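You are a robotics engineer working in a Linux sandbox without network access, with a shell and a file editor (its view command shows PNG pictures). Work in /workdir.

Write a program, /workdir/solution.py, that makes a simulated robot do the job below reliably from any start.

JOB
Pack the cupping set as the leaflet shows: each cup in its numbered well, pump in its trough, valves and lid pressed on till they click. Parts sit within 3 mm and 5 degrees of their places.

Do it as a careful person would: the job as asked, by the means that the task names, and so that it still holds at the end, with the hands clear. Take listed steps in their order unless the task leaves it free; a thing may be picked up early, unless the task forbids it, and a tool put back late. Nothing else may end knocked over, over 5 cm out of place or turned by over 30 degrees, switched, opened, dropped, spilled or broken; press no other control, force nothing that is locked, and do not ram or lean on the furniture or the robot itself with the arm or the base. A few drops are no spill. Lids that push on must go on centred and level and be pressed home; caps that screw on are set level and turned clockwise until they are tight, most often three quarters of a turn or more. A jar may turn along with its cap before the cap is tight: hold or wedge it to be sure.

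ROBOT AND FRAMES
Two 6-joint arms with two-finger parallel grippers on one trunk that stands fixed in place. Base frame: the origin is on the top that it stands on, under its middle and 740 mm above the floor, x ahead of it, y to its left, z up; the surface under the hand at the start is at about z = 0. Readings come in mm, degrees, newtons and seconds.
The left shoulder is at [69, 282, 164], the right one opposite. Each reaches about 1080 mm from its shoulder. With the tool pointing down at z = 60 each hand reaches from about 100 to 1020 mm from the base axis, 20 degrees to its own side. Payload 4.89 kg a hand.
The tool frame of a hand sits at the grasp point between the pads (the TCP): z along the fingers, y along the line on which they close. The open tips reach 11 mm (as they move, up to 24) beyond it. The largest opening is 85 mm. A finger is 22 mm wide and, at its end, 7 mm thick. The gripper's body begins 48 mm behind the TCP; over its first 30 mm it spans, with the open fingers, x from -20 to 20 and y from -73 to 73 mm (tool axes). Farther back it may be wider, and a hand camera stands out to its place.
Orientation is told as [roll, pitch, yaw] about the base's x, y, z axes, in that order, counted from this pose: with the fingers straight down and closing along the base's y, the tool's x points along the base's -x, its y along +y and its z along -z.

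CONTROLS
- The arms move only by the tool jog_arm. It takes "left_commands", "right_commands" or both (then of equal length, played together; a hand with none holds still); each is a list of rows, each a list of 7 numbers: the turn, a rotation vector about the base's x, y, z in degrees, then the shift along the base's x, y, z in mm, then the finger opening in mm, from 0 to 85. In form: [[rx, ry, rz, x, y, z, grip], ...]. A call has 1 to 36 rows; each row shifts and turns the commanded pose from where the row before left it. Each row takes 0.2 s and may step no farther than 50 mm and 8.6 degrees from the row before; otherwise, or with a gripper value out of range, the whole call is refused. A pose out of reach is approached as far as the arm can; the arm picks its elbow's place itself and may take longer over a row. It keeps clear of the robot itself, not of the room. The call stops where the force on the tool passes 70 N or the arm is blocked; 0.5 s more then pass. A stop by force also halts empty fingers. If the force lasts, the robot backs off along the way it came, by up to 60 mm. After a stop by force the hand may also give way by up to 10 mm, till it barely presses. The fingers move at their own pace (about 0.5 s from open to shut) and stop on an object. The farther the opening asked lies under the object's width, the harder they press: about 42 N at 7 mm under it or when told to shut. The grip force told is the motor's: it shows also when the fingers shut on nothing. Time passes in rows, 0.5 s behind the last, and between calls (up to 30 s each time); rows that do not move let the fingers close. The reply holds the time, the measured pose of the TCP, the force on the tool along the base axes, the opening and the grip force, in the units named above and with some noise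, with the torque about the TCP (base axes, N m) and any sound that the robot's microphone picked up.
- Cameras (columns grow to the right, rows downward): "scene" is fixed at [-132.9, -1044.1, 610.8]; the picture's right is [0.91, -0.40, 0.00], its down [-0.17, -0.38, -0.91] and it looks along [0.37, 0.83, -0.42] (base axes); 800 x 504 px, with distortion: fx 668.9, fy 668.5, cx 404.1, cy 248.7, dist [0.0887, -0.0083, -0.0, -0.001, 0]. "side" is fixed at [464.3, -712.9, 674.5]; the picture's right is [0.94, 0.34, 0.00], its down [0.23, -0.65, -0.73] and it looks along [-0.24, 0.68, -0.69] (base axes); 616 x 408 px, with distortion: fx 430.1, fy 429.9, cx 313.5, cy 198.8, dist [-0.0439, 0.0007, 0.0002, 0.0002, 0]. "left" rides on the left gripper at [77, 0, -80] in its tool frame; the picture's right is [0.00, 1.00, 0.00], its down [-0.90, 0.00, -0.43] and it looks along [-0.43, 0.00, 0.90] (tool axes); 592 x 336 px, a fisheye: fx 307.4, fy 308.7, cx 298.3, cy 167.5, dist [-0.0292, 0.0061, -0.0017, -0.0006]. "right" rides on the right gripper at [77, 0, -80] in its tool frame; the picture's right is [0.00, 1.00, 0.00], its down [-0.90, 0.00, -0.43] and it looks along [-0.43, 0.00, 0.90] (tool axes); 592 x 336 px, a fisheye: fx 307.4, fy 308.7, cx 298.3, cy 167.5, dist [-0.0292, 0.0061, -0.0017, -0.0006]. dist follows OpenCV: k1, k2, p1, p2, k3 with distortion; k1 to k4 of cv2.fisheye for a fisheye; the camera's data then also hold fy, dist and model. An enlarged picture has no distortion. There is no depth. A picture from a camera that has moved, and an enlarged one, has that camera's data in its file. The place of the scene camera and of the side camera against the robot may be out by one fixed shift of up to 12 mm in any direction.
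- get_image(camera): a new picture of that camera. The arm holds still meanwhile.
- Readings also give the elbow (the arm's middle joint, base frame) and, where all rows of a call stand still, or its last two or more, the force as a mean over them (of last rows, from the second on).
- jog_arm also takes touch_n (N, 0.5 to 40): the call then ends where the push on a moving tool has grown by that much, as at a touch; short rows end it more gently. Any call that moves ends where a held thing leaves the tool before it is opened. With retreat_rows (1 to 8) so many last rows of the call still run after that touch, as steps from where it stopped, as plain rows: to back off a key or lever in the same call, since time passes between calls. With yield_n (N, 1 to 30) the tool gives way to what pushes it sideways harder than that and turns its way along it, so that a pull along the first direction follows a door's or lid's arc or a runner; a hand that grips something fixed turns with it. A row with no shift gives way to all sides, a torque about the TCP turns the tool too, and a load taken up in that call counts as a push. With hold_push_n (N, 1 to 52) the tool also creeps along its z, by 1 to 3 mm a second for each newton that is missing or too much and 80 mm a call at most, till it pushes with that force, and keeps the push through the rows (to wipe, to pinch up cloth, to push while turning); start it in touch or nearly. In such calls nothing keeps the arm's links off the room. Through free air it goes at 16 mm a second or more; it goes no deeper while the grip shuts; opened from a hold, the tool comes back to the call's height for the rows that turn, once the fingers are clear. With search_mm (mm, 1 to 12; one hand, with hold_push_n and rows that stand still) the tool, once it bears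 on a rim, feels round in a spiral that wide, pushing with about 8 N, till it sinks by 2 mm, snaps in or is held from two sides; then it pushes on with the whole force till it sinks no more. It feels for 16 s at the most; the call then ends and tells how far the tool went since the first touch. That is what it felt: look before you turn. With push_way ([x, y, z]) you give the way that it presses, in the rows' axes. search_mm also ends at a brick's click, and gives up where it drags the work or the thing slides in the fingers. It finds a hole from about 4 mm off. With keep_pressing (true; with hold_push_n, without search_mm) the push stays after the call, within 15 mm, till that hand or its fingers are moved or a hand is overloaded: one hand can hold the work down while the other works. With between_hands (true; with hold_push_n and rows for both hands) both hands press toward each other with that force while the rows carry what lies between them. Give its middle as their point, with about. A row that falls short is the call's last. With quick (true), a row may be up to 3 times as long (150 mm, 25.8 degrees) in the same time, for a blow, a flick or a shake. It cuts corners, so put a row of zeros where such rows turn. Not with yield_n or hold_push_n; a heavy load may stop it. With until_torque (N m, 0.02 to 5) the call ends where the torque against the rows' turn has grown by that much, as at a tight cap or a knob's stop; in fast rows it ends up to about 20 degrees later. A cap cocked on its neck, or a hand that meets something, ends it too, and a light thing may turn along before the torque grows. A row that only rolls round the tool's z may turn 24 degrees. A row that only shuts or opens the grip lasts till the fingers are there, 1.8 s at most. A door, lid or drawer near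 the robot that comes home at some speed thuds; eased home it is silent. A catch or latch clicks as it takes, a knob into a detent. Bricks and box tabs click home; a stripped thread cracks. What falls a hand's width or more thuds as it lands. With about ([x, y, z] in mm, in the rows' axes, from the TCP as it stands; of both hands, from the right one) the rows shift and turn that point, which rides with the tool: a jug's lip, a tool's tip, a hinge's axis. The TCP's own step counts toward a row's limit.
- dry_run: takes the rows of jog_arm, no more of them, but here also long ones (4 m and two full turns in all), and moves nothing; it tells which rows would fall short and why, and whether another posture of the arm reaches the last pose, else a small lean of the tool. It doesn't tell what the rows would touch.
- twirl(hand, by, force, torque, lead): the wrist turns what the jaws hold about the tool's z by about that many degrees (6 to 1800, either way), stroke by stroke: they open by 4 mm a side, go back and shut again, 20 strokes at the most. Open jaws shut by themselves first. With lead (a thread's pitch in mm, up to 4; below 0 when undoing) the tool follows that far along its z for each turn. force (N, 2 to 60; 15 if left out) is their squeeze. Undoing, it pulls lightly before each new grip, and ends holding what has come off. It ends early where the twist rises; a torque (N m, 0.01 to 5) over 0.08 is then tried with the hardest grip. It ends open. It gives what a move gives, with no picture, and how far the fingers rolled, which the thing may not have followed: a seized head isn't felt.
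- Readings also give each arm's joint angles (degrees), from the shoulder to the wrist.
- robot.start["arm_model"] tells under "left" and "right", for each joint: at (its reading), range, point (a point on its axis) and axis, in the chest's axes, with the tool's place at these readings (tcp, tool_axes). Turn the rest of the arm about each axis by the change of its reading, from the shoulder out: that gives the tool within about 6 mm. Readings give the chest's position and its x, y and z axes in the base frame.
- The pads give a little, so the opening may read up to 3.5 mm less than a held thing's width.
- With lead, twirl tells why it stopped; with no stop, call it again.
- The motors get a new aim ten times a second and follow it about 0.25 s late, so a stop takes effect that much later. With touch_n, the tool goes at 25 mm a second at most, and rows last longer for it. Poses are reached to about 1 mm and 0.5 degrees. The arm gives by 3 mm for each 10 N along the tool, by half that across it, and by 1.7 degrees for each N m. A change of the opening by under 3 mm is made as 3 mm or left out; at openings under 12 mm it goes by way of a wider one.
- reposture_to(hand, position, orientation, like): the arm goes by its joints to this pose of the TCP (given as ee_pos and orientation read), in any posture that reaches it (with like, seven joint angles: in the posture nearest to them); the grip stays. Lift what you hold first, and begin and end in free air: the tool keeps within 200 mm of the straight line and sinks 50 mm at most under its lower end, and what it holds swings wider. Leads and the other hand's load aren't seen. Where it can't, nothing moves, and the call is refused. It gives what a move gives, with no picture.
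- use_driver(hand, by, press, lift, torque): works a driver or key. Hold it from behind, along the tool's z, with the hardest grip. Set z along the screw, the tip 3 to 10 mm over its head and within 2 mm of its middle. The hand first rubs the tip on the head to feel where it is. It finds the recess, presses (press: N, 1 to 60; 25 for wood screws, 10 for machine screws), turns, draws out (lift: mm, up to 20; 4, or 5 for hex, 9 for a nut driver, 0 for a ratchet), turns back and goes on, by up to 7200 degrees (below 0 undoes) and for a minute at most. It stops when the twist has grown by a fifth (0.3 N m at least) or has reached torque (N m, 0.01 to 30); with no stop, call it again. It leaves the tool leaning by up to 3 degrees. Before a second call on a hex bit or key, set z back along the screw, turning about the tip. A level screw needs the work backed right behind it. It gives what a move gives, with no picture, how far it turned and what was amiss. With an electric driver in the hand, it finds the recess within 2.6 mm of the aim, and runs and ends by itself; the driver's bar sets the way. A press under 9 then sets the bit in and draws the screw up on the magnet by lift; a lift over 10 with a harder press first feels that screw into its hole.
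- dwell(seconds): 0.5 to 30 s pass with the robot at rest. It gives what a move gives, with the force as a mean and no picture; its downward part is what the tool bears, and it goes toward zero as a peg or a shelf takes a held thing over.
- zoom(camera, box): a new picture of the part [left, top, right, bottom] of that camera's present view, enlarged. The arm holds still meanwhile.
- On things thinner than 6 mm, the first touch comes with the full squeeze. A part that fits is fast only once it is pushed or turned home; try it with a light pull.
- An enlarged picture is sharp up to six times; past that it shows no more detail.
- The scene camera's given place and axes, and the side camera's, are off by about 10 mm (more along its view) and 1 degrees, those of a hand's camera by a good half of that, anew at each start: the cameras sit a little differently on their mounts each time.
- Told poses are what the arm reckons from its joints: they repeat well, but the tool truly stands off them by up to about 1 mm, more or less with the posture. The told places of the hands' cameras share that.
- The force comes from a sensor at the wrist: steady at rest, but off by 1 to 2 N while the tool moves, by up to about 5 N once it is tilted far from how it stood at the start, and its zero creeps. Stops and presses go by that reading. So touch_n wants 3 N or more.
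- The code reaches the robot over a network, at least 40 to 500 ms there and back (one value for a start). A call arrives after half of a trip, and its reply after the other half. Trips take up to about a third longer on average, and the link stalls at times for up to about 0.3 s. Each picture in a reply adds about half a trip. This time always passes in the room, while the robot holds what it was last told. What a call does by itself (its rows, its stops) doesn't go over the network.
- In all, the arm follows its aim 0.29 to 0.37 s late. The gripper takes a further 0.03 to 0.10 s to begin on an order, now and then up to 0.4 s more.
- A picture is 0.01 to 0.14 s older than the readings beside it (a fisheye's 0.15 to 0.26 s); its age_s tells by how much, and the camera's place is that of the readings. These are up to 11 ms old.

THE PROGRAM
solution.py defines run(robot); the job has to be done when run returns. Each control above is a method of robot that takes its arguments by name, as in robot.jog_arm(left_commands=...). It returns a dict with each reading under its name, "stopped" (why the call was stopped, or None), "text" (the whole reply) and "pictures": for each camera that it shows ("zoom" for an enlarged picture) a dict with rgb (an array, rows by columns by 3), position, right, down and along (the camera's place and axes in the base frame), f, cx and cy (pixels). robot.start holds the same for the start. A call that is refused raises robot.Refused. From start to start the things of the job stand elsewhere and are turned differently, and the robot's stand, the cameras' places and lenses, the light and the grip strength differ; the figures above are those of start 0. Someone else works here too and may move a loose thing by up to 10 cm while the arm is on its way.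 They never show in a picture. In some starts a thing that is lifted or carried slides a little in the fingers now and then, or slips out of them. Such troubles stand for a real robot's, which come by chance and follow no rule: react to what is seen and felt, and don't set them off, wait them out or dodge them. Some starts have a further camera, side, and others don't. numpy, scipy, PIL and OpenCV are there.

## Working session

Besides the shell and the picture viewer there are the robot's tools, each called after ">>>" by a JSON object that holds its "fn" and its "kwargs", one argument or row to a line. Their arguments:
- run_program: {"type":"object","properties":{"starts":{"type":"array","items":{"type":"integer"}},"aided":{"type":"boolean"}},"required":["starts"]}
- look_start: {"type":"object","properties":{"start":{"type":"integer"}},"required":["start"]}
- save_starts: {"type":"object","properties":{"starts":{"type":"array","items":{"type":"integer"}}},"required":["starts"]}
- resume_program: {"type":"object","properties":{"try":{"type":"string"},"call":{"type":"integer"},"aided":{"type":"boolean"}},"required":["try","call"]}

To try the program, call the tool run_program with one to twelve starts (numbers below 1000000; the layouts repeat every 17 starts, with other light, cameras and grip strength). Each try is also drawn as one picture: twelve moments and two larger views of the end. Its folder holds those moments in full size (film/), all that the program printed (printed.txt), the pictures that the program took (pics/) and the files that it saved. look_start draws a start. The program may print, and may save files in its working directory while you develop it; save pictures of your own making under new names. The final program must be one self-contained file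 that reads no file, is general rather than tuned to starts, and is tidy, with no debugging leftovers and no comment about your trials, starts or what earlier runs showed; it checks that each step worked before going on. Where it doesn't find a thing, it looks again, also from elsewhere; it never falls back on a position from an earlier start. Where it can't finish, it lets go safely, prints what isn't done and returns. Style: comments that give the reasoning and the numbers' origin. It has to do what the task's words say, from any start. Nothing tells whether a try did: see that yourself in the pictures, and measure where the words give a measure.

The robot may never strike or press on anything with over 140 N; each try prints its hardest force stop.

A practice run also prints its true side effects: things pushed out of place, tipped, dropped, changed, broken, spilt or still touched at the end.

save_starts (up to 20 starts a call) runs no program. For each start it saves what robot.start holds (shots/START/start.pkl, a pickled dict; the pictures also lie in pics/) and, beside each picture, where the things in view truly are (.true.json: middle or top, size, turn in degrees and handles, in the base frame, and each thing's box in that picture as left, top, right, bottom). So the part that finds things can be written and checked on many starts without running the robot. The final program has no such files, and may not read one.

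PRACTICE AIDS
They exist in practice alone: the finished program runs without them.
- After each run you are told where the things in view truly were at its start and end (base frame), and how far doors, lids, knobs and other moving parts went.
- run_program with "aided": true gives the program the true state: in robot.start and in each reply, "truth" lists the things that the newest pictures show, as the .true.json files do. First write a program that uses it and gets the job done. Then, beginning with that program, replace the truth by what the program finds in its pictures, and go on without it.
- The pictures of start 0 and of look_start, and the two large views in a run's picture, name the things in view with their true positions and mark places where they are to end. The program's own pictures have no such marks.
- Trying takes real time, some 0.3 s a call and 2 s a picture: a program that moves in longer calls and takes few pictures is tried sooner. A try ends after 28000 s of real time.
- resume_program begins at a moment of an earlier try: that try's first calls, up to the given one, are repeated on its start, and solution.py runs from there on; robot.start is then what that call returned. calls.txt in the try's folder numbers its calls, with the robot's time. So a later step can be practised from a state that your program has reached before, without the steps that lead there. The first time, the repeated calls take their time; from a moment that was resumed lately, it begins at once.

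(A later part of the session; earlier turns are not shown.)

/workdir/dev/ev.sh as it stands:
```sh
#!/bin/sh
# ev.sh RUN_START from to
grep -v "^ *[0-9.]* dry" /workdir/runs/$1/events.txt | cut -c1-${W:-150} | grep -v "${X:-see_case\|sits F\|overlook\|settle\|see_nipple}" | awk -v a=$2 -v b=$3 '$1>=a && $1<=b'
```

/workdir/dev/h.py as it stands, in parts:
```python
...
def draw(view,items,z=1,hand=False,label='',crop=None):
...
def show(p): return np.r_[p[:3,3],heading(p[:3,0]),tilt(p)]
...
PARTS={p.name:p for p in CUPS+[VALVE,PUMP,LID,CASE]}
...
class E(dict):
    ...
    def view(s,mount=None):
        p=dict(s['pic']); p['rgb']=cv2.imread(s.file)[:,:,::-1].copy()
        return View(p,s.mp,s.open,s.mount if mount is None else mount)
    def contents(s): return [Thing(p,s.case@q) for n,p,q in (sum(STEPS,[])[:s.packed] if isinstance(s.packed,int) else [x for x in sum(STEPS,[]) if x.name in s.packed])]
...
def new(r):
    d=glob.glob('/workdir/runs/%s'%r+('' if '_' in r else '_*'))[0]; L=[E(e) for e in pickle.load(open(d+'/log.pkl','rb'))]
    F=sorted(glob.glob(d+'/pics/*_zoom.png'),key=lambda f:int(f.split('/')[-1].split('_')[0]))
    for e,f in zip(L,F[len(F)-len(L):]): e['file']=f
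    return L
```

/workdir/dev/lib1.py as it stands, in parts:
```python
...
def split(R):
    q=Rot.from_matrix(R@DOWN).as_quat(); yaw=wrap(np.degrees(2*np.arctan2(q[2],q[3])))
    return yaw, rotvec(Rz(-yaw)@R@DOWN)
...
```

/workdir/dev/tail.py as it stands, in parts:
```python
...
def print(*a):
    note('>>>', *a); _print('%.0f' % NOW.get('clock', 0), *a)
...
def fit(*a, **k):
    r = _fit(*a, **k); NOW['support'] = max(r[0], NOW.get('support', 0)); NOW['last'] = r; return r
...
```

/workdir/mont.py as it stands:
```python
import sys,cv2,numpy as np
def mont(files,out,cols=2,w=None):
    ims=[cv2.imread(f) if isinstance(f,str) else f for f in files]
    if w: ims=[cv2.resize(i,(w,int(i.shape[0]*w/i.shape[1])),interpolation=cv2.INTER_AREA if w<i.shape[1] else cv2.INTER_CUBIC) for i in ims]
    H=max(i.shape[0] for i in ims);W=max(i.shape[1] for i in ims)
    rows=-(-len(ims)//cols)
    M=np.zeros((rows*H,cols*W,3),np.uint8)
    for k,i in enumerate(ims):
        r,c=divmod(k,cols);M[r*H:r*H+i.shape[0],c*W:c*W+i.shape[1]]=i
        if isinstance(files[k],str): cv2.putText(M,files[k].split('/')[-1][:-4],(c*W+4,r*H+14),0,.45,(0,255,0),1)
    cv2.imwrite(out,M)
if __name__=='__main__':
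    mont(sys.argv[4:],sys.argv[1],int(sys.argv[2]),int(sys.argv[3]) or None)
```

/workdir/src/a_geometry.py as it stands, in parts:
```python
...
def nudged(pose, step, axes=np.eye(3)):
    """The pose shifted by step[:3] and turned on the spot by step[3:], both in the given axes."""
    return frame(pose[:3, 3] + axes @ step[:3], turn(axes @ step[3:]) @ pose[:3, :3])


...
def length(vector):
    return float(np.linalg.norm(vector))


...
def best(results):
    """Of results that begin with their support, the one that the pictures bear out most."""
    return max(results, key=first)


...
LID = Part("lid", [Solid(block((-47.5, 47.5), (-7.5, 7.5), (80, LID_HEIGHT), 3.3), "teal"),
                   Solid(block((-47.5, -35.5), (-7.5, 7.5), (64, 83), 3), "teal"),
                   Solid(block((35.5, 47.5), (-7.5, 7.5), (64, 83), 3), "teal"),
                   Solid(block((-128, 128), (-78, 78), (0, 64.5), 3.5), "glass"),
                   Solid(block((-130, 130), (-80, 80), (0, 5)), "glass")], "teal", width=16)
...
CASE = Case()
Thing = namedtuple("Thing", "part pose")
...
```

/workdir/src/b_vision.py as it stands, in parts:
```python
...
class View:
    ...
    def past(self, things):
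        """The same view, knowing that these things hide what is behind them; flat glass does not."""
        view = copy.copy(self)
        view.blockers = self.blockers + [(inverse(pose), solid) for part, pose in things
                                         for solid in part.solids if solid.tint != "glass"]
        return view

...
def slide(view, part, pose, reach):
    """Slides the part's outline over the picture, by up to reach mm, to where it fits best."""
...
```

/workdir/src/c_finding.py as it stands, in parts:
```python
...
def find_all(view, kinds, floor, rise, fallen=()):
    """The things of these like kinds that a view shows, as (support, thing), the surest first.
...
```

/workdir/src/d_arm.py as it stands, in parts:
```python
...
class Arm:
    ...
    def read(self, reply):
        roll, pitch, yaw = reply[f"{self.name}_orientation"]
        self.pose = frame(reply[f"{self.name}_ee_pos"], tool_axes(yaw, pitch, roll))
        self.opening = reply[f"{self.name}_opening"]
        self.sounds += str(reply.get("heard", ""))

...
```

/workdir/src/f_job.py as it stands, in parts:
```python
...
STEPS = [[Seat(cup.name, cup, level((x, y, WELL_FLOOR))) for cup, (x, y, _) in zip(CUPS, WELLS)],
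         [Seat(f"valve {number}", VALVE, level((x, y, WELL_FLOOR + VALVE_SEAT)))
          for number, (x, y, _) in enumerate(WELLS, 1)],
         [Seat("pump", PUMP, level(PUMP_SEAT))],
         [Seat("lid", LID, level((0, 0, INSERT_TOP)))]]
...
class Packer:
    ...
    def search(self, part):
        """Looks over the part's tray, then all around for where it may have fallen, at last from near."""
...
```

```bash
cd /workdir && X="NOTHING" W=175 dev/ev.sh 032_start31 1855 2125 | grep -v "see_loose\|settle" | head -42;  X="NOTHING" W=175 dev/ev.sh 032_start31 3650 3980 | grep -v "see_loose\|settle" | head -42
```

```text
1855.3 pic 151 #792 grasp/reach_round [ 335.2 -381.7   71.   -83.7    0.2]
1860.3    reach_round s0.00 err [-1.1  0.5  0.3] yaw 93.7/94 tilt 0.3/180 tool [ 336.4 -382.6   34.1  -86.3    0.3]
1866.5    grasp pump open 27.7 held [ 7.   0.  16.6]
1869.9 pic 152 #800 pack/insert [289.1 -92.  225.5 -81.9   0.2]
1869.9    see_load s0.89 [ 6.7  0.3 16.3] pitch 0.5 err [-0.6  0.8  0.2] yaw 97.3/98 tilt 0.0/180 moved [-1.1  0.8 -0. ]
1869.9    see_case s0.85 [246.1 -57.6   0.   95.5   0. ] err [-0.9  0.4  0. ] yaw 95.5/96 tilt 0.0/0
1876.9 pic 153 #804 insert/aim_at [288.7 -91.3  73.3 -81.3   0.6]
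1876.9    see_load s0.92 [ 6.8  0.2 16.2] pitch 0.5 err [-1.2 -0.5  0.1] yaw 97.9/98 tilt 0.0/180 moved [ 0.1  1.5 -0.2]
1883.1 pic 154 #808 sweep/overlook [245.3  13.7 329.7 -87.4   0.3]
1887.6 pic 155 #811 sweep/overlook [308.8 151.2 329.5 -87.4   0.3]
1891.6 pic 156 #814 sweep/overlook [309.5  -9.2 329.9 -87.4   0.3]
1896.4 pic 157 #817 sweep/overlook [309.  310.8 329.9 -87.4   0.3]
1902.0 pic 158 #820 sweep/overlook [ 309.2 -189.   329.8  -87.4    0.3]
1908.4 pic 159 #823 sweep/overlook [335.  491.1 328.9 -87.5   4.3]
1916.4 pic 160 #826 sweep/overlook [ 245.6 -128.1  330.2   92.7    0.1]
1920.5 pic 161 #829 sweep/overlook [309.    9.6 329.7  92.8   0.1]
1924.5 pic 162 #832 sweep/overlook [ 308.9 -150.2  330.    92.7    0.1]
1929.4 pic 163 #835 sweep/overlook [309.1 170.3 329.8  92.8   0.1]
1934.9 pic 164 #838 sweep/overlook [ 308.9 -330.7  329.8   92.7    0.1]
1941.3 pic 165 #841 sweep/overlook [334.7 349.5 328.7  92.7   4.3]
1946.8 pic 166 #844 sweep/overlook [174.2 -56.8 329.8   2.6   0.3]
1946.8 >>> Setback: the case is not where it was.
1962.9    feel_to touch z 19.2
1973.7 pic 167 #855 sweep/overlook [274.3 -85.  169.9   3.3   0.2]
1980.9 pic 168 #858 sweep/overlook [ 300.5  -84.3  170.5 -176.4    0.3]
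1980.9    see_case s0.95 [246.5 -58.    0.   95.5   0. ] err [-0.5  0.   0. ] yaw 95.5/96 tilt 0.0/0
1980.9    sits False s0.36 [-0.1  0.7 -6. ] err [-40.8 290.1   7. ] yaw 95.6/-177 tilt 1.4/180
1990.5 pic 169 #861 sweep/overlook [287.6 -98.1 170.3  93.4   0.1]
1990.5    see_case s0.90 [246.5 -58.1   0.   95.4   0. ] err [-0.5 -0.1  0. ] yaw 95.4/96 tilt 0.0/0
1990.5    sits False s0.25 [ 0.8  0.3 -4. ] err [-39.9 289.5   9. ] yaw 95.5/-177 tilt 0.5/180
1998.6 pic 170 #864 sweep/overlook [ 338.4 -357.5  190.4 -117.6    0.1]
2004.5 pic 171 #867 sweep/overlook [ 307.7 -375.2  190.6    2.7    0.1]
2013.3 pic 172 #870 sweep/overlook [ 338.1 -392.7  189.9  122.5    0.4]
2013.3    study s0.94 [ 328.2 -375.2   18. ] err [-1.8 -0.2 -0. ] yaw -177.7/-177 tilt 0.4/180
2050.2 pic 173 #874 pack/pick [ 335.7 -374.6  144.4    5.     0.5]
2058.8 pic 174 #877 grasp/reach_round [ 334.1 -374.4   71.2    4.9    0.3]
2063.7    reach_round s0.00 err [-1.7  0.1 -0. ] yaw -177.8/-177 tilt 0.0/180 tool [ 335.3 -374.7   33.9    2.2    0. ]
2069.9    grasp pump open 27.7 held [ 6.3  0.  16.2]
2074.1 pic 175 #885 pack/insert [288.7 -92.  225.3 -81.8   0.1]
2074.1    see_load s0.88 [ 6.1  0.2 16. ] pitch 0.4 err [-0.1  0.1  0.3] yaw 98.2/99 tilt 0.5/180 moved [-0.3  0.2  0.1]
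2074.1    see_case s0.90 [246.5 -58.    0.   95.4   0. ] err [-0.5  0.   0. ] yaw 95.4/96 tilt 0.0/0
2081.2 pic 176 #889 insert/aim_at [289.3 -91.3  73.3 -81.8   0.3]
3655.5 pic 328 #1506 sweep/overlook [289.2 -73.1 170.2 -84.5   0.3]
3655.5    see_case s0.93 [248.3 -57.8   0.   95.2   0. ] err [1.3 0.2 0. ] yaw 95.2/96 tilt 0.0/0
3655.5    sits True s0.85 [-0.8 -0.3 -0.2] err [ 0.1  0.1 -0.2] yaw 94.8/95 tilt 0.7/180
3667.3    park right [ 429.5 -214.9  950. ] [24.2, -11.5, 0.0, 58.2, 136.9, 114.0, 0.1]
3677.0 pic 329 #1517 pack/pick [408.  244.3 222.3  92.5   0.5]
3685.3 pic 330 #1520 grasp/reach_round [407.4 244.3 149.1  92.4   1.1]
3690.4    reach_round s0.00 err [-0.8 -1.3  0.2] yaw 89.7/-90 tilt 0.5/0 tool [408.9 243.9 109.2  89.7   0.5]
3698.1    grasp lid open 15.6 held [ 0.3  0.  94.4]
3701.7 pic 331 #1530 pack/insert [247.3 -58.1 214.1  97.6   0.2]
3701.7    see_load s0.54 [ 0.4  0.5 94.5] pitch -0.2 err [-1.1 -1.3  1.1] yaw 97.5/-82 tilt 0.7/0 moved [-1.  -1.   1.2]
3701.7    see_case s0.61 [245.6 -58.3   0.   95.5   0. ] err [-1.4 -0.3  0. ] yaw 95.5/96 tilt 0.0/0
3709.2 pic 332 #1534 insert/aim_at [244.9 -58.3 138.6  98.2   0.5]
3709.2    see_load s0.71 [ 1.1  0.8 94.2] pitch -0.6 err [-1.2 -0.8  0.9] yaw 98.0/-82 tilt 0.5/0 moved [-0.1 -0.9  0.7]
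3719.0 pic 333 #1538 sweep/overlook [244.7  12.1 330.1 -87.2   0.1]
3719.0 >>> Setback: the case is not where it was.
3731.4    feel_to touch z 15.7
3742.2 pic 334 #1549 sweep/overlook [244.4 -12.2 259.9 -87.2   0.2]
3742.2    see_case s0.80 [246.  -58.1   0.   95.5   0. ] err [-1.  -0.1  0. ] yaw 95.5/96 tilt 0.0/0
3742.2    sits False s0.14 [ 0.9 -0.8  0. ] err [-160.9 -300.9   11.5] yaw 95.5/92 tilt 0.2/0
3749.7 pic 335 #1552 sweep/overlook [ 244.4 -103.7  259.4   92.7    0.2]
3749.7    see_case s0.78 [246.  -58.2   0.   95.4   0. ] err [-1.  -0.2 -0. ] yaw 95.4/96 tilt 0.0/0
3749.7    sits False s0.14 [0.4 0.9 0. ] err [-161.5 -299.3   11.5] yaw 95.6/92 tilt 0.1/0
3754.9 pic 336 #1555 sweep/overlook [198.9 -58.2 259.8   2.7   0.4]
3754.9    see_case s0.85 [245.6 -57.9   0.   95.5   0. ] err [-1.4  0.1  0. ] yaw 95.5/96 tilt 0.0/0
3754.9    sits False s0.24 [-1.5 -0.1 -0.1] err [-163.9 -300.    11.4] yaw 95.6/92 tilt 0.0/0
3760.7 pic 337 #1558 sweep/overlook [ 418.2  261.4  189.9 -117.3    0.3]
3766.5 pic 338 #1561 sweep/overlook [388.2 243.8 190.3   2.8   0.1]
3772.3 pic 339 #1564 sweep/overlook [418.6 226.  189.9 122.7   0.2]
3772.3    study s0.81 [406.7 241.6  61.5] err [-1.3 -0.4 -0.5] yaw 91.7/92 tilt 0.1/0
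3805.2 pic 340 #1568 pack/pick [406.3 242.1 217.9  94.6   0.1]
3814.5 pic 341 #1571 grasp/reach_round [404.8 241.7 148.5  94.6   0.8]
3819.6    reach_round s0.00 err [-1.1 -0.9  0.1] yaw 92.1/92 tilt 0.6/0 tool [406.4 241.2 109.1  92.1   0.6]
3827.5    grasp lid open 16.0 held [ 0.6 -0.  94.5]
3831.1 pic 342 #1581 pack/insert [244.8 -57.4 214.4  98.1   0.1]
3831.1    see_load s0.59 [ 2.3 -0.1 96.1] pitch -0.9 err [-0.2 -1.9  2.8] yaw 97.9/98 tilt 0.7/0 moved [-0.6 -0.5  4.4]
3831.1    see_case s0.58 [246.  -58.6   0.   95.5   0. ] err [-1.  -0.6  0. ] yaw 95.5/96 tilt 0.0/0
3838.7 pic 343 #1585 insert/aim_at [245.3 -57.9 139.8  98.1   0.6]
3838.7    see_load s0.76 [ 1.8  0.3 97.6] pitch -0.5 err [-1.  -0.7  0.7] yaw 97.9/98 tilt 1.5/1 moved [ 0.3 -0.9  3.8]
3838.7    see_case s0.54 [245.9 -58.2   0.   95.5   0. ] err [-1.1 -0.2  0. ] yaw 95.5/96 tilt 0.0/0
3850.1    feel_to touch z 28.8
3860.3    feel_to touch z 122.0
3865.7 #1597 jog_arm None snap
```

```bash
cd /workdir && X="NOTHING" W=175 dev/ev.sh 032_start31 3865 3900 | head -8; cat > /tmp/t.py <<'EOF'
exec(open('/workdir/dev/h.py').read())
L=new('032_start31')
ims=[]
for i in (153,154,332,344):
    e=L[i]; v=e.view(); load=[Thing(PARTS[e.load[0]],v.tool@e.load[1])] if e.load else []
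    w=v.past(e.contents()+load)
    s,p=fit([w],CASE,e.case,[3,3,.2,.03,.03,1.5]); print(i,e.tag,s,show(p),show(e.case), [(round(a,2),show(b.pose)) for a,b in find_all(v.past(load),[CASE],0,0.5)])
    ims.append(draw(w,[(CASE,p)],label='%d %.2f'%(i,s)))
cv2.imwrite('/workdir/view/a.png',np.vstack([np.hstack([cv2.resize(x,(600,600)) for x in ims[k:k+2]]) for k in (0,2)]))
EOF
python /tmp/t.py
```

```text
3865.7 #1597 jog_arm None snap
3871.7 pic 344 #1602 sweep/overlook [ 250.  -103.2  259.    95.8    0.2]
3879.5 pic 345 #1605 sweep/overlook [245.9  12.4 329.7 -90.    0.1]
3883.4 pic 346 #1608 sweep/overlook [309.9 149.8 329.4 -89.9   0.1]
3887.3 pic 347 #1611 sweep/overlook [309.2  -9.6 329.  -89.9   0.1]
3891.9 pic 348 #1614 sweep/overlook [310.2 309.9 329.  -89.9   0.1]
3897.3 pic 349 #1617 sweep/overlook [ 309.9 -189.6  329.5  -89.9    0.1]
153 insert/aim_at 0.4659090909090909 [246.59 -58.18   0.07  95.41   0.01] [246.09 -57.64   0.    95.47   0.  ] []
154 sweep/overlook 0.59 [246.09 -57.3   -0.03  95.61   0.  ] [246.09 -57.64   0.    95.47   0.  ] []
332 insert/aim_at 0.4782608695652174 [245.7  -58.31  -0.06  95.53   0.  ] [245.63 -58.34   0.    95.55   0.  ] []
344 sweep/overlook 0.42443729903536975 [245.74 -58.28   0.    95.54   0.  ] [245.89 -58.18   0.    95.53   0.  ] []
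```

View /workdir/view/a.png

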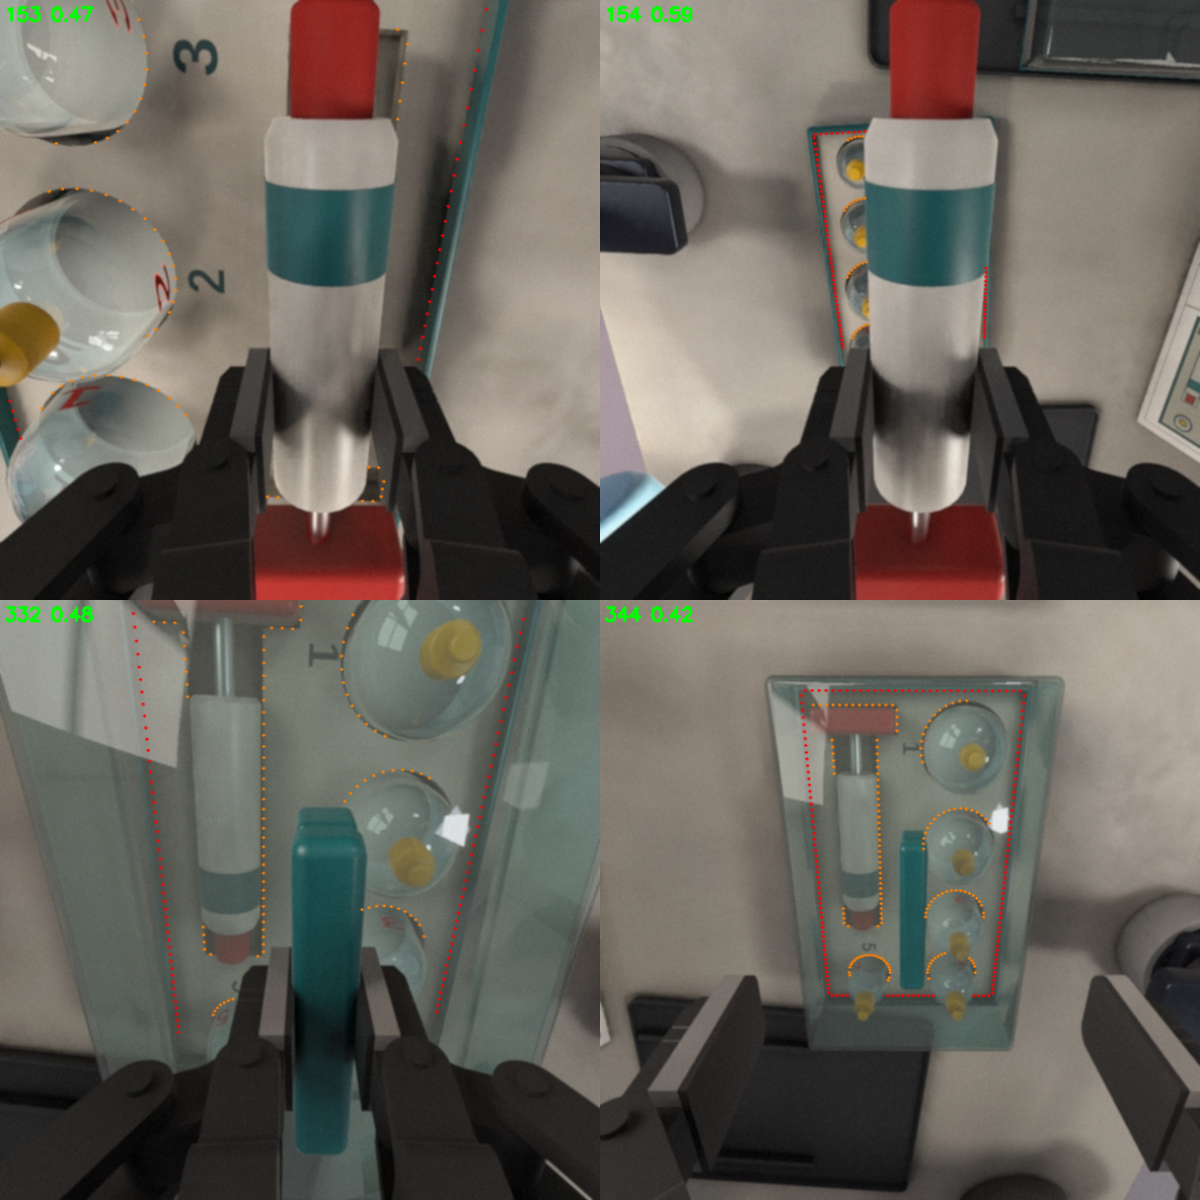

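```bash
cd /workdir && ls runs | tail -50 | tr '\n' ' '; cat > /tmp/t.py <<'EOF'
exec(open('/workdir/dev/h.py').read())
import os,collections
rng=np.random.default_rng(0)
R=collections.defaultdict(list)
runs=[os.path.basename(d) for d in sorted(glob.glob('/workdir/runs/0[23][0-9]_*')) if os.path.exists(d+'/log.pkl') and int(os.path.basename(d)[:3])>=22]
def see(w,case):
    spread=[3,3,.2,.03,.03,1.5]
    s0,p=fit([w],CASE,case,spread); s=s0
    if s<.75:
        g=slide(w,CASE,case,15)[1]; r=fit([w],CASE,g,spread,reach=6)[1]; s,p=best([(s,p),fit([w],CASE,g,spread,r)])
    return s,p
for r in runs:
    try: L=new(r)
    except Exception as ex: continue
    if not L or L[0].file is None: continue
    seen=collections.Counter()
    for i,e in enumerate(L):
        if e.case is None or not e.truth and False: continue
        n=e.packed if isinstance(e.packed,int) else len(e.packed)
        if e.tag in('pack/insert','insert/aim_at') and e.load: key=(e.tag,e.load[0][:3])
        elif i==len(L)-1 and n==11: key=('final','lid')
        else: continue
        if key==('insert/aim_at','val'): continue
        seen[key]+=1
        if seen[key]>(1 if key[1] in('cup','val') else 2): continue
        v=e.view(); load=[Thing(PARTS[e.load[0]],v.tool@e.load[1])] if e.load else []
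        def W(case):
            e2=E(e); e2['case']=case
            return v.past(e2.contents()+load+([Thing(LID,case@STEPS[3][0].pose)] if key[0]=='final' else []))
        s,p=see(W(e.case),e.case)
        a=rng.uniform(0,6.28); d=rng.uniform(8,100); wrong=nudged(e.case,np.array([d*np.cos(a),d*np.sin(a),0,0,0,rng.uniform(-15,15)*rng.integers(2)]))
        s2,p2=see(W(wrong),wrong); err=length((p2-p)[:3,3])
        R[key].append((s,s2 if err>2 else 0,err,r))
for k,x in sorted(R.items()):
    print(k,len(x),'right',np.sort([a[0] for a in x])[:6],'wrong',np.sort([a[1] for a in x])[::-1][:6])
EOF
time python /tmp/t.py
```

```text
022_start26 022_start27 022_start28 022_start29 022_start7 023_start18 023_start20 024_start1 024_start12 024_start2 025_start1 025_start20 025_start3 026_start4 026_start9 027_start30 027_start31 027_start32 027_start33 027_start34 027_start35 027_start36 027_start46 028_start20 028_start32 028_start34 028_start36 029_start12 029_start18 029_start31 029_start5 029_start7 029_start9 030_start12 030_start18 030_start3 030_start31 030_start5 030_start7 031_start12 031_start18 031_start3 031_start31 031_start5 031_start7 032_start12 032_start2 032_start31 032_start5 032_start9 ('final', 'lid') 24 right [0.   0.52 0.6  0.62 0.62 0.65] wrong [0.3  0.29 0.26 0.19 0.18 0.17]
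('insert/aim_at', 'cup') 33 right [0.8  0.82 0.85 0.85 0.87 0.88] wrong [0.75 0.52 0.39 0.38 0.36 0.31]
('insert/aim_at', 'lid') 23 right [0.48 0.53 0.69 0.7  0.71 0.71] wrong [0.56 0.54 0.45 0.35 0.24 0.22]
('insert/aim_at', 'pum') 26 right [0.54 0.59 0.64 0.67 0.68 0.69] wrong [0.42 0.31 0.3  0.24 0.24 0.23]
('pack/insert', 'cup') 45 right [0.81 0.83 0.84 0.88 0.89 0.92] wrong [0.5  0.48 0.42 0.37 0.35 0.35]
('pack/insert', 'lid') 37 right [0.54 0.57 0.61 0.61 0.67 0.67] wrong [0.43 0.38 0.36 0.3  0.29 0.23]
('pack/insert', 'pum') 40 right [0.59 0.62 0.64 0.65 0.68 0.72] wrong [0.62 0.55 0.51 0.48 0.45 0.44]
('pack/insert', 'val') 35 right [0.84 0.86 0.88 0.91 0.91 0.92] wrong [0.54 0.49 0.34 0.29 0.28 0.27]
real	1m13.149s
user	1m12.154s
sys	0m0.671s
```

```bash
cd /workdir && cat > dev/stats.py <<'EOF'
import re,glob,collections,sys,numpy as np
np.set_printoptions(precision=2,linewidth=200,suppress=True)
lo=int(sys.argv[1]); R=collections.defaultdict(list)
for f in sorted(glob.glob('/workdir/runs/*/events.txt')):
    r=f.split('/')[-2]
    if int(r[:3])<lo: continue
    part=tag=''
    for l in open(f):
        w=l.split()
        if len(w)<3: continue
        if w[1]=='grasp': part=w[2]
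        if w[1]=='pic': tag=w[4].split('/')[-1]
        m=re.search(r' s(\d\.\d\d) ',l)
        if m and w[1] in('see_load','see_nipple','see_case'): R[w[1],part,tag].append((float(m.group(1)),r+'@'+w[0]))
        if m and w[1]=='sits':
            e=re.search(r'err \[(.*?)\]',l)
            truly=e and np.linalg.norm(np.array(e.group(1).split(),float))<4
            R['sits',part,'there' if truly else 'absent' if e else w[2]].append((float(m.group(1)),r+'@'+w[0]))
for k,x in sorted(R.items()):
    x.sort(reverse=k[2] in('absent','False')); print(k,len(x),np.array([a[0] for a in x[:6]]),'med %.2f'%x[len(x)//2][0],x[0][1])
EOF
python dev/stats.py 22
```

```text
('see_case', 'cup', 'aim_at') 145 [0.74 0.8  0.8  0.81 0.81 0.83] med 0.96 031_start18@549.6
('see_case', 'cup', 'insert') 261 [0.8  0.81 0.82 0.83 0.83 0.84] med 0.96 022_start20@180.3
('see_case', 'cup', 'overlook') 306 [0.79 0.83 0.83 0.84 0.84 0.85] med 0.97 029_start9@309.3
('see_case', 'cup', 'pack') 59 [0.83 0.84 0.84 0.85 0.85 0.86] med 0.97 022_start26@326.4
('see_case', 'lid', 'aim_at') 22 [0.54 0.69 0.7  0.71 0.71 0.75] med 0.91 032_start31@3838.7
('see_case', 'lid', 'insert') 37 [0.54 0.58 0.61 0.61 0.67 0.67] med 0.85 027_start33@825.9
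('see_case', 'lid', 'overlook') 36 [0.62 0.65 0.68 0.73 0.74 0.75] med 0.85 027_start36@669.1
('see_case', 'lid', 'pack') 8 [0.6  0.62 0.74 0.77 0.8  0.8 ] med 0.80 022_start28@797.0
('see_case', 'pump', 'aim_at') 37 [0.55 0.59 0.64 0.65 0.66 0.67] med 0.73 032_start2@1468.6
('see_case', 'pump', 'insert') 47 [0.61 0.64 0.65 0.68 0.72 0.72] med 0.89 022_start27@606.3
('see_case', 'pump', 'overlook') 60 [0.72 0.76 0.76 0.77 0.82 0.84] med 0.94 027_start33@798.3
('see_case', 'pump', 'pack') 8 [0.68 0.75 0.75 0.84 0.9  0.91] med 0.90 022_start28@701.2
('see_case', 'valve', 'insert') 172 [0.7  0.8  0.8  0.81 0.83 0.83] med 0.96 027_start30@476.5
('see_case', 'valve', 'overlook') 238 [0.76 0.81 0.83 0.83 0.84 0.85] med 0.96 031_start31@1148.7
('see_case', 'valve', 'pack') 49 [0.83 0.84 0.85 0.86 0.87 0.87] med 0.96 022_start25@448.5
('see_load', 'cup', 'aim_at') 145 [0.51 0.53 0.55 0.55 0.55 0.57] med 0.73 023_start18@171.1
('see_load', 'cup', 'insert') 261 [0.46 0.47 0.49 0.5  0.51 0.51] med 0.72 022_start22@170.4
('see_load', 'lid', 'aim_at') 23 [0.63 0.65 0.66 0.66 0.66 0.67] med 0.73 029_start9@1037.3
('see_load', 'lid', 'insert') 37 [0.51 0.54 0.55 0.55 0.56 0.58] med 0.70 022_start27@654.8
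('see_load', 'pump', 'aim_at') 46 [0.55 0.55 0.55 0.56 0.56 0.56] med 0.80 032_start31@1644.2
('see_load', 'pump', 'insert') 47 [0.54 0.63 0.64 0.69 0.7  0.7 ] med 0.85 032_start31@1637.0
('see_load', 'pump', 'swung') 19 [0.52 0.52 0.58 0.64 0.7  0.71] med 0.85 032_start31@1652.8
('see_load', 'valve', 'aim_at') 121 [0.23 0.24 0.24 0.27 0.27 0.27] med 0.70 029_start5@1364.5
('see_load', 'valve', 'insert') 230 [0.24 0.37 0.38 0.43 0.45 0.45] med 0.71 029_start5@1360.6
('see_nipple', 'valve', 'aim_at') 121 [0.4  0.43 0.44 0.49 0.54 0.56] med 0.79 027_start30@480.4
('see_nipple', 'valve', 'insert') 50 [0.42 0.44 0.46 0.5  0.5  0.59] med 0.79 022_start29@527.7
('sits', 'cup', 'absent') 165 [0.35 0.34 0.34 0.32 0.32 0.3 ] med 0.19 031_start3@316.7
('sits', 'cup', 's0.58') 1 [0.58] med 0.58 022_start29@239.0
('sits', 'cup', 's0.61') 1 [0.61] med 0.61 022_start26@224.0
('sits', 'cup', 's0.64') 1 [0.64] med 0.64 022_start21@165.2
('sits', 'cup', 's0.66') 1 [0.66] med 0.66 022_start19@258.3
('sits', 'cup', 's0.67') 1 [0.67] med 0.67 022_start22@267.9
('sits', 'cup', 's0.69') 2 [0.69 0.69] med 0.69 022_start27@162.9
('sits', 'cup', 's0.70') 1 [0.7] med 0.70 022_start28@309.5
('sits', 'cup', 's0.72') 6 [0.72 0.72 0.72 0.72 0.72 0.72] med 0.72 022_start18@341.1
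('sits', 'cup', 's0.74') 3 [0.74 0.74 0.74] med 0.74 022_start25@114.0
('sits', 'cup', 's0.76') 1 [0.76] med 0.76 022_start29@115.5
('sits', 'cup', 's0.77') 1 [0.77] med 0.77 022_start19@183.3
('sits', 'cup', 's0.78') 2 [0.78 0.78] med 0.78 022_start28@130.8
('sits', 'cup', 's0.79') 3 [0.79 0.79 0.79] med 0.79 022_start21@249.5
('sits', 'cup', 's0.80') 4 [0.8 0.8 0.8 0.8] med 0.80 022_start20@199.9
('sits', 'cup', 's0.81') 3 [0.81 0.81 0.81] med 0.81 022_start19@108.4
('sits', 'cup', 's0.82') 4 [0.82 0.82 0.82 0.82] med 0.82 022_start18@188.5
('sits', 'cup', 's0.83') 3 [0.83 0.83 0.83] med 0.83 022_start18@231.4
('sits', 'cup', 's0.84') 5 [0.84 0.84 0.84 0.84 0.84] med 0.84 022_start18@140.6
('sits', 'cup', 's0.85') 2 [0.85 0.85] med 0.85 022_start20@235.5
('sits', 'cup', 's0.86') 3 [0.86 0.86 0.86] med 0.86 022_start20@120.9
('sits', 'cup', 's0.87') 2 [0.87 0.87] med 0.87 022_start21@290.6
('sits', 'cup', 's0.88') 5 [0.88 0.88 0.88 0.88 0.88] med 0.88 022_start23@157.8
('sits', 'cup', 's0.89') 5 [0.89 0.89 0.89 0.89 0.89] med 0.89 022_start22@150.2
('sits', 'cup', 's0.90') 4 [0.9 0.9 0.9 0.9] med 0.90 022_start22@103.8
('sits', 'cup', 's0.91') 6 [0.91 0.91 0.91 0.91 0.91 0.91] med 0.91 022_start21@209.3
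('sits', 'cup', 's0.92') 3 [0.92 0.92 0.92] med 0.92 023_start18@238.8
('sits', 'cup', 's0.93') 1 [0.93] med 0.93 027_start33@191.2
('sits', 'cup', 's0.94') 1 [0.94] med 0.94 027_start33@392.8
('sits', 'cup', 's0.95') 1 [0.95] med 0.95 027_start36@114.1
('sits', 'cup', 's0.96') 3 [0.96 0.96 0.96] med 0.96 027_start31@277.4
('sits', 'cup', 's0.97') 5 [0.97 0.97 0.97 0.97 0.97] med 0.97 023_start18@284.5
('sits', 'cup', 's0.98') 5 [0.98 0.98 0.98 0.98 0.98] med 0.98 023_start20@123.7
('sits', 'cup', 's0.99') 16 [0.99 0.99 0.99 0.99 0.99 0.99] med 0.99 023_start18@405.9
('sits', 'cup', 's1.00') 4 [1. 1. 1. 1.] med 1.00 023_start18@186.6
('sits', 'cup', 'there') 91 [0.5  0.53 0.62 0.62 0.64 0.64] med 0.80 029_start9@389.6
('sits', 'lid', 'absent') 18 [0.24 0.24 0.24 0.24 0.24 0.23] med 0.22 032_start9@1248.2
('sits', 'lid', 's0.76') 1 [0.76] med 0.76 027_start33@867.0
('sits', 'lid', 's0.82') 1 [0.82] med 0.82 022_start28@797.0
('sits', 'lid', 's0.84') 1 [0.84] med 0.84 022_start19@651.3
('sits', 'lid', 's0.85') 1 [0.85] med 0.85 022_start27@688.2
('sits', 'lid', 's0.88') 5 [0.88 0.88 0.88 0.88 0.88] med 0.88 022_start7@616.9
('sits', 'lid', 's0.89') 1 [0.89] med 0.89 022_start26@834.8
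('sits', 'lid', 's0.90') 1 [0.9] med 0.90 027_start34@690.9
('sits', 'lid', 's0.91') 2 [0.91 0.91] med 0.91 022_start21@666.8
('sits', 'lid', 's0.92') 1 [0.92] med 0.92 027_start32@691.6
('sits', 'lid', 's0.93') 1 [0.93] med 0.93 027_start35@776.2
('sits', 'lid', 's0.95') 1 [0.95] med 0.95 022_start23@631.3
('sits', 'lid', 'there') 11 [0.84 0.85 0.86 0.87 0.87 0.88] med 0.88 031_start12@1919.5
('sits', 'pump', 'absent') 32 [0.36 0.36 0.36 0.35 0.35 0.35] med 0.26 032_start31@3548.1
('sits', 'pump', 's0.42') 1 [0.42] med 0.42 022_start7@567.8
('sits', 'pump', 's0.77') 1 [0.77] med 0.77 022_start23@571.2
('sits', 'pump', 's0.81') 1 [0.81] med 0.81 027_start33@798.3
('sits', 'pump', 's0.82') 1 [0.82] med 0.82 027_start32@639.0
('sits', 'pump', 's0.83') 2 [0.83 0.83] med 0.83 022_start21@605.2
('sits', 'pump', 's0.84') 2 [0.84 0.84] med 0.84 022_start19@597.3
('sits', 'pump', 's0.86') 1 [0.86] med 0.86 022_start26@765.5
('sits', 'pump', 's0.87') 2 [0.87 0.87] med 0.87 022_start27@625.1
('sits', 'pump', 's0.91') 1 [0.91] med 0.91 027_start30@622.0
('sits', 'pump', 's0.93') 2 [0.93 0.93] med 0.93 023_start20@602.0
('sits', 'pump', 's0.95') 1 [0.95] med 0.95 027_start46@748.8
('sits', 'pump', 's0.96') 1 [0.96] med 0.96 027_start35@664.1
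('sits', 'pump', 's0.97') 1 [0.97] med 0.97 027_start35@659.2
('sits', 'pump', 's0.98') 1 [0.98] med 0.98 027_start34@628.6
('sits', 'pump', 's0.99') 1 [0.99] med 0.99 027_start35@672.0
('sits', 'pump', 'there') 17 [0.47 0.6  0.75 0.77 0.81 0.81] med 0.82 032_start5@1033.4
('sits', 'valve', 'absent') 126 [0.33 0.33 0.33 0.28 0.28 0.28] med 0.06 029_start18@790.7
('sits', 'valve', 's0.88') 1 [0.88] med 0.88 022_start29@330.5
('sits', 'valve', 's0.90') 1 [0.9] med 0.90 027_start35@533.7
('sits', 'valve', 's0.94') 2 [0.94 0.94] med 0.94 022_start28@520.1
('sits', 'valve', 's0.99') 2 [0.99 0.99] med 0.99 023_start18@464.2
('sits', 'valve', 's1.00') 88 [1. 1. 1. 1. 1. 1.] med 1.00 022_start18@393.5
('sits', 'valve', 'there') 67 [0.94 0.94 0.94 1.   1.   1.  ] med 1.00 031_start12@1043.5
```

```bash
cd /workdir && X="NOTHING" W=175 dev/ev.sh 032_start5 990 1046 | grep -v "see_loose\|settle\|see_case"; grep -h "sits" runs/0[23]*/events.txt | grep "s0.60 " | cut -c1-150; X="NOTHING" W=175 dev/ev.sh 032_start2 1335 1400 | grep -v "settle\|see_case"; X="NOTHING" W=175 dev/ev.sh 032_start12 232 300 | grep -v "settle\|see_case\|sits"
```

```text
 993.3 pic 111 #563 pack/pick [294.9 145.1 141.8 -29.7  15. ]
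 997.9 pic 112 #566 grasp/reach_round [299.8 161.5  77.4 -29.7  15. ]
1002.0    reach_round s0.00 err [-0.   0.  -0.8] yaw -29.9/-30 tilt 14.8/165 tool [304.5 172.7  31.9 -29.9  14.8]
1007.1    grasp pump open 27.6 held [-7.1  0.  16.5]
1009.3 pic 113 #574 pack/insert [277.8  -6.2 225.8  -7.2   0.2]
1009.3    see_load s0.87 [-7.4 -0.1 16.6] pitch 0.4 err [ 0.1 -0.3 -0.8] yaw -7.0/-8 tilt 0.7/179 moved [-0.1  0.2 -0.7]
1014.8 pic 114 #578 insert/aim_at [277.7  -6.4  74.   -7.2   0.2]
1014.8    see_load s0.86 [-7.4 -0.1 16.6] pitch 0.3 err [-0.1 -0.4 -0.6] yaw -7.1/-8 tilt 1.4/179 moved [-0.2  0.3 -0.5]
1021.1 pic 115 #582 insert/swung [277.5  -6.3  51.9  -7.3   0.3]
1021.1    see_load s0.87 [-7.4 -0.1 16.6] pitch 0.3 err [ 0.7 -0.3 -0.7] yaw -7.1/-8 tilt 1.3/179 moved [ 0.5  0.1 -0.6]
1027.5 pic 116 #588 sweep/overlook [271.2  -5.3 170.1  -7.3   0.2]
1033.4 pic 117 #591 sweep/overlook [297.2  -8.8 170.2 173.    0.3]
1033.4    sits False s0.47 [0.2 0.3 0.3] err [0.5 2.1 0.3] yaw -7.4/-8 tilt 0.8/180
1041.6 pic 118 #594 sweep/overlook [282.6 -20.  169.7  82.6   0.1]
1041.6    sits True s0.77 [-0.5 -1.4 -0.3] err [ 0.2  0.6 -0.3] yaw -7.5/-8 tilt 0.9/180
1045.5 pic 119 #598 pack/pick [481.3 432.9 219.9  -2.7   1.8]
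 140.5    sits False s0.60 [-0.1 -0.   2.1] err [ 2.4 -0.9 -1.9] yaw 165.4/166 tilt 1.5/4
1361.7 pic 126 #651 pack/pick [282.  463.3 148.1  61.7  15.9]
1361.7    see_loose p(264,463) l(411,446)
1370.0 >>> Setback: the left arm fell short.
1375.6 pic 127 #656 sweep/overlook [298.3  70.  169.7  59.8   0.3]
1382.1 pic 128 #659 sweep/overlook [ 311.9   92.2  169.9 -120.1    0.1]
1382.1    sits False s0.21 [-0.6 -0.2 -2.7] err [  40.6 -381.7    8.3] yaw 21.7/60 tilt 0.3/170
1386.5 pic 129 #662 sweep/overlook [316.1  75.2 169.7 149.9   0.2]
1386.5    sits False s0.21 [-1.9 -1.2 -3.2] err [  39.  -382.5    7.8] yaw 21.7/60 tilt 0.4/170
1391.8 pic 130 #665 sweep/overlook [324.5 368.7 330.4 -90.4   1. ]
1391.8    see_loose l(410,446) p(264,463)
 235.7 pic 27 #117 sweep/overlook [336.9  -5.3 170.1 -82.6   0.1]
 242.0 pic 28 #120 sweep/overlook [340.7 -30.9 169.7  97.5   0.1]
 246.2 pic 29 #123 sweep/overlook [ 351.9  -16.6  169.7 -172.8    0.2]
 250.5 pic 30 #126 sweep/overlook [ 323.8 -367.9  330.4   90.     0.8]
 250.5    see_tray 0.92 [ 311.5 -383.5    0.4   89.9    0.2]
 250.5    see_loose v(226,-429) v(226,-291) v(226,-383) v(226,-337) v(226,-475)
 268.0 pic 31 #129 sweep/overlook [ 319.7 -180.3  330.2   89.9    0.2]
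 268.0    see_tray 0.92 [ 311.5 -383.5    0.4   89.9    0.2]
 268.0    see_loose v(226,-291) c2(415,-208) v(226,-429) v(226,-383) v(226,-337) v(226,-475)
 284.4 pic 32 #132 sweep/overlook [ 425.2 -225.3  190.1  120.     0.2]
 289.2 pic 33 #135 sweep/overlook [ 395.2 -207.8  190.2    0.2    0.2]
 294.1 pic 34 #138 sweep/overlook [ 425.1 -190.4  190.3 -119.9    0.2]
 294.1    see_loose c2(415,-208) v(226,-291) v(226,-429) v(226,-383) v(226,-337) v(226,-475)
 294.1    see_loose c5(325,-328) c2(415,-207) v(226,-291) v(226,-429) v(226,-383) v(226,-337) v(226,-475)
 294.1    see_loose v(225,-291) v(224,-476) v(225,-337) v(225,-383) v(225,-429) c3(321,-427) c4(410,-383) c5(325,-328) c2(415,-206)
 294.1    study s1.00 [ 414.7 -206.6   25.2] err [-0.3  0.4  0.2] yaw -33.8/56 tilt 90.6/90
 294.1 >>> Setback: the right hand has no room to grip the cup 2.
```

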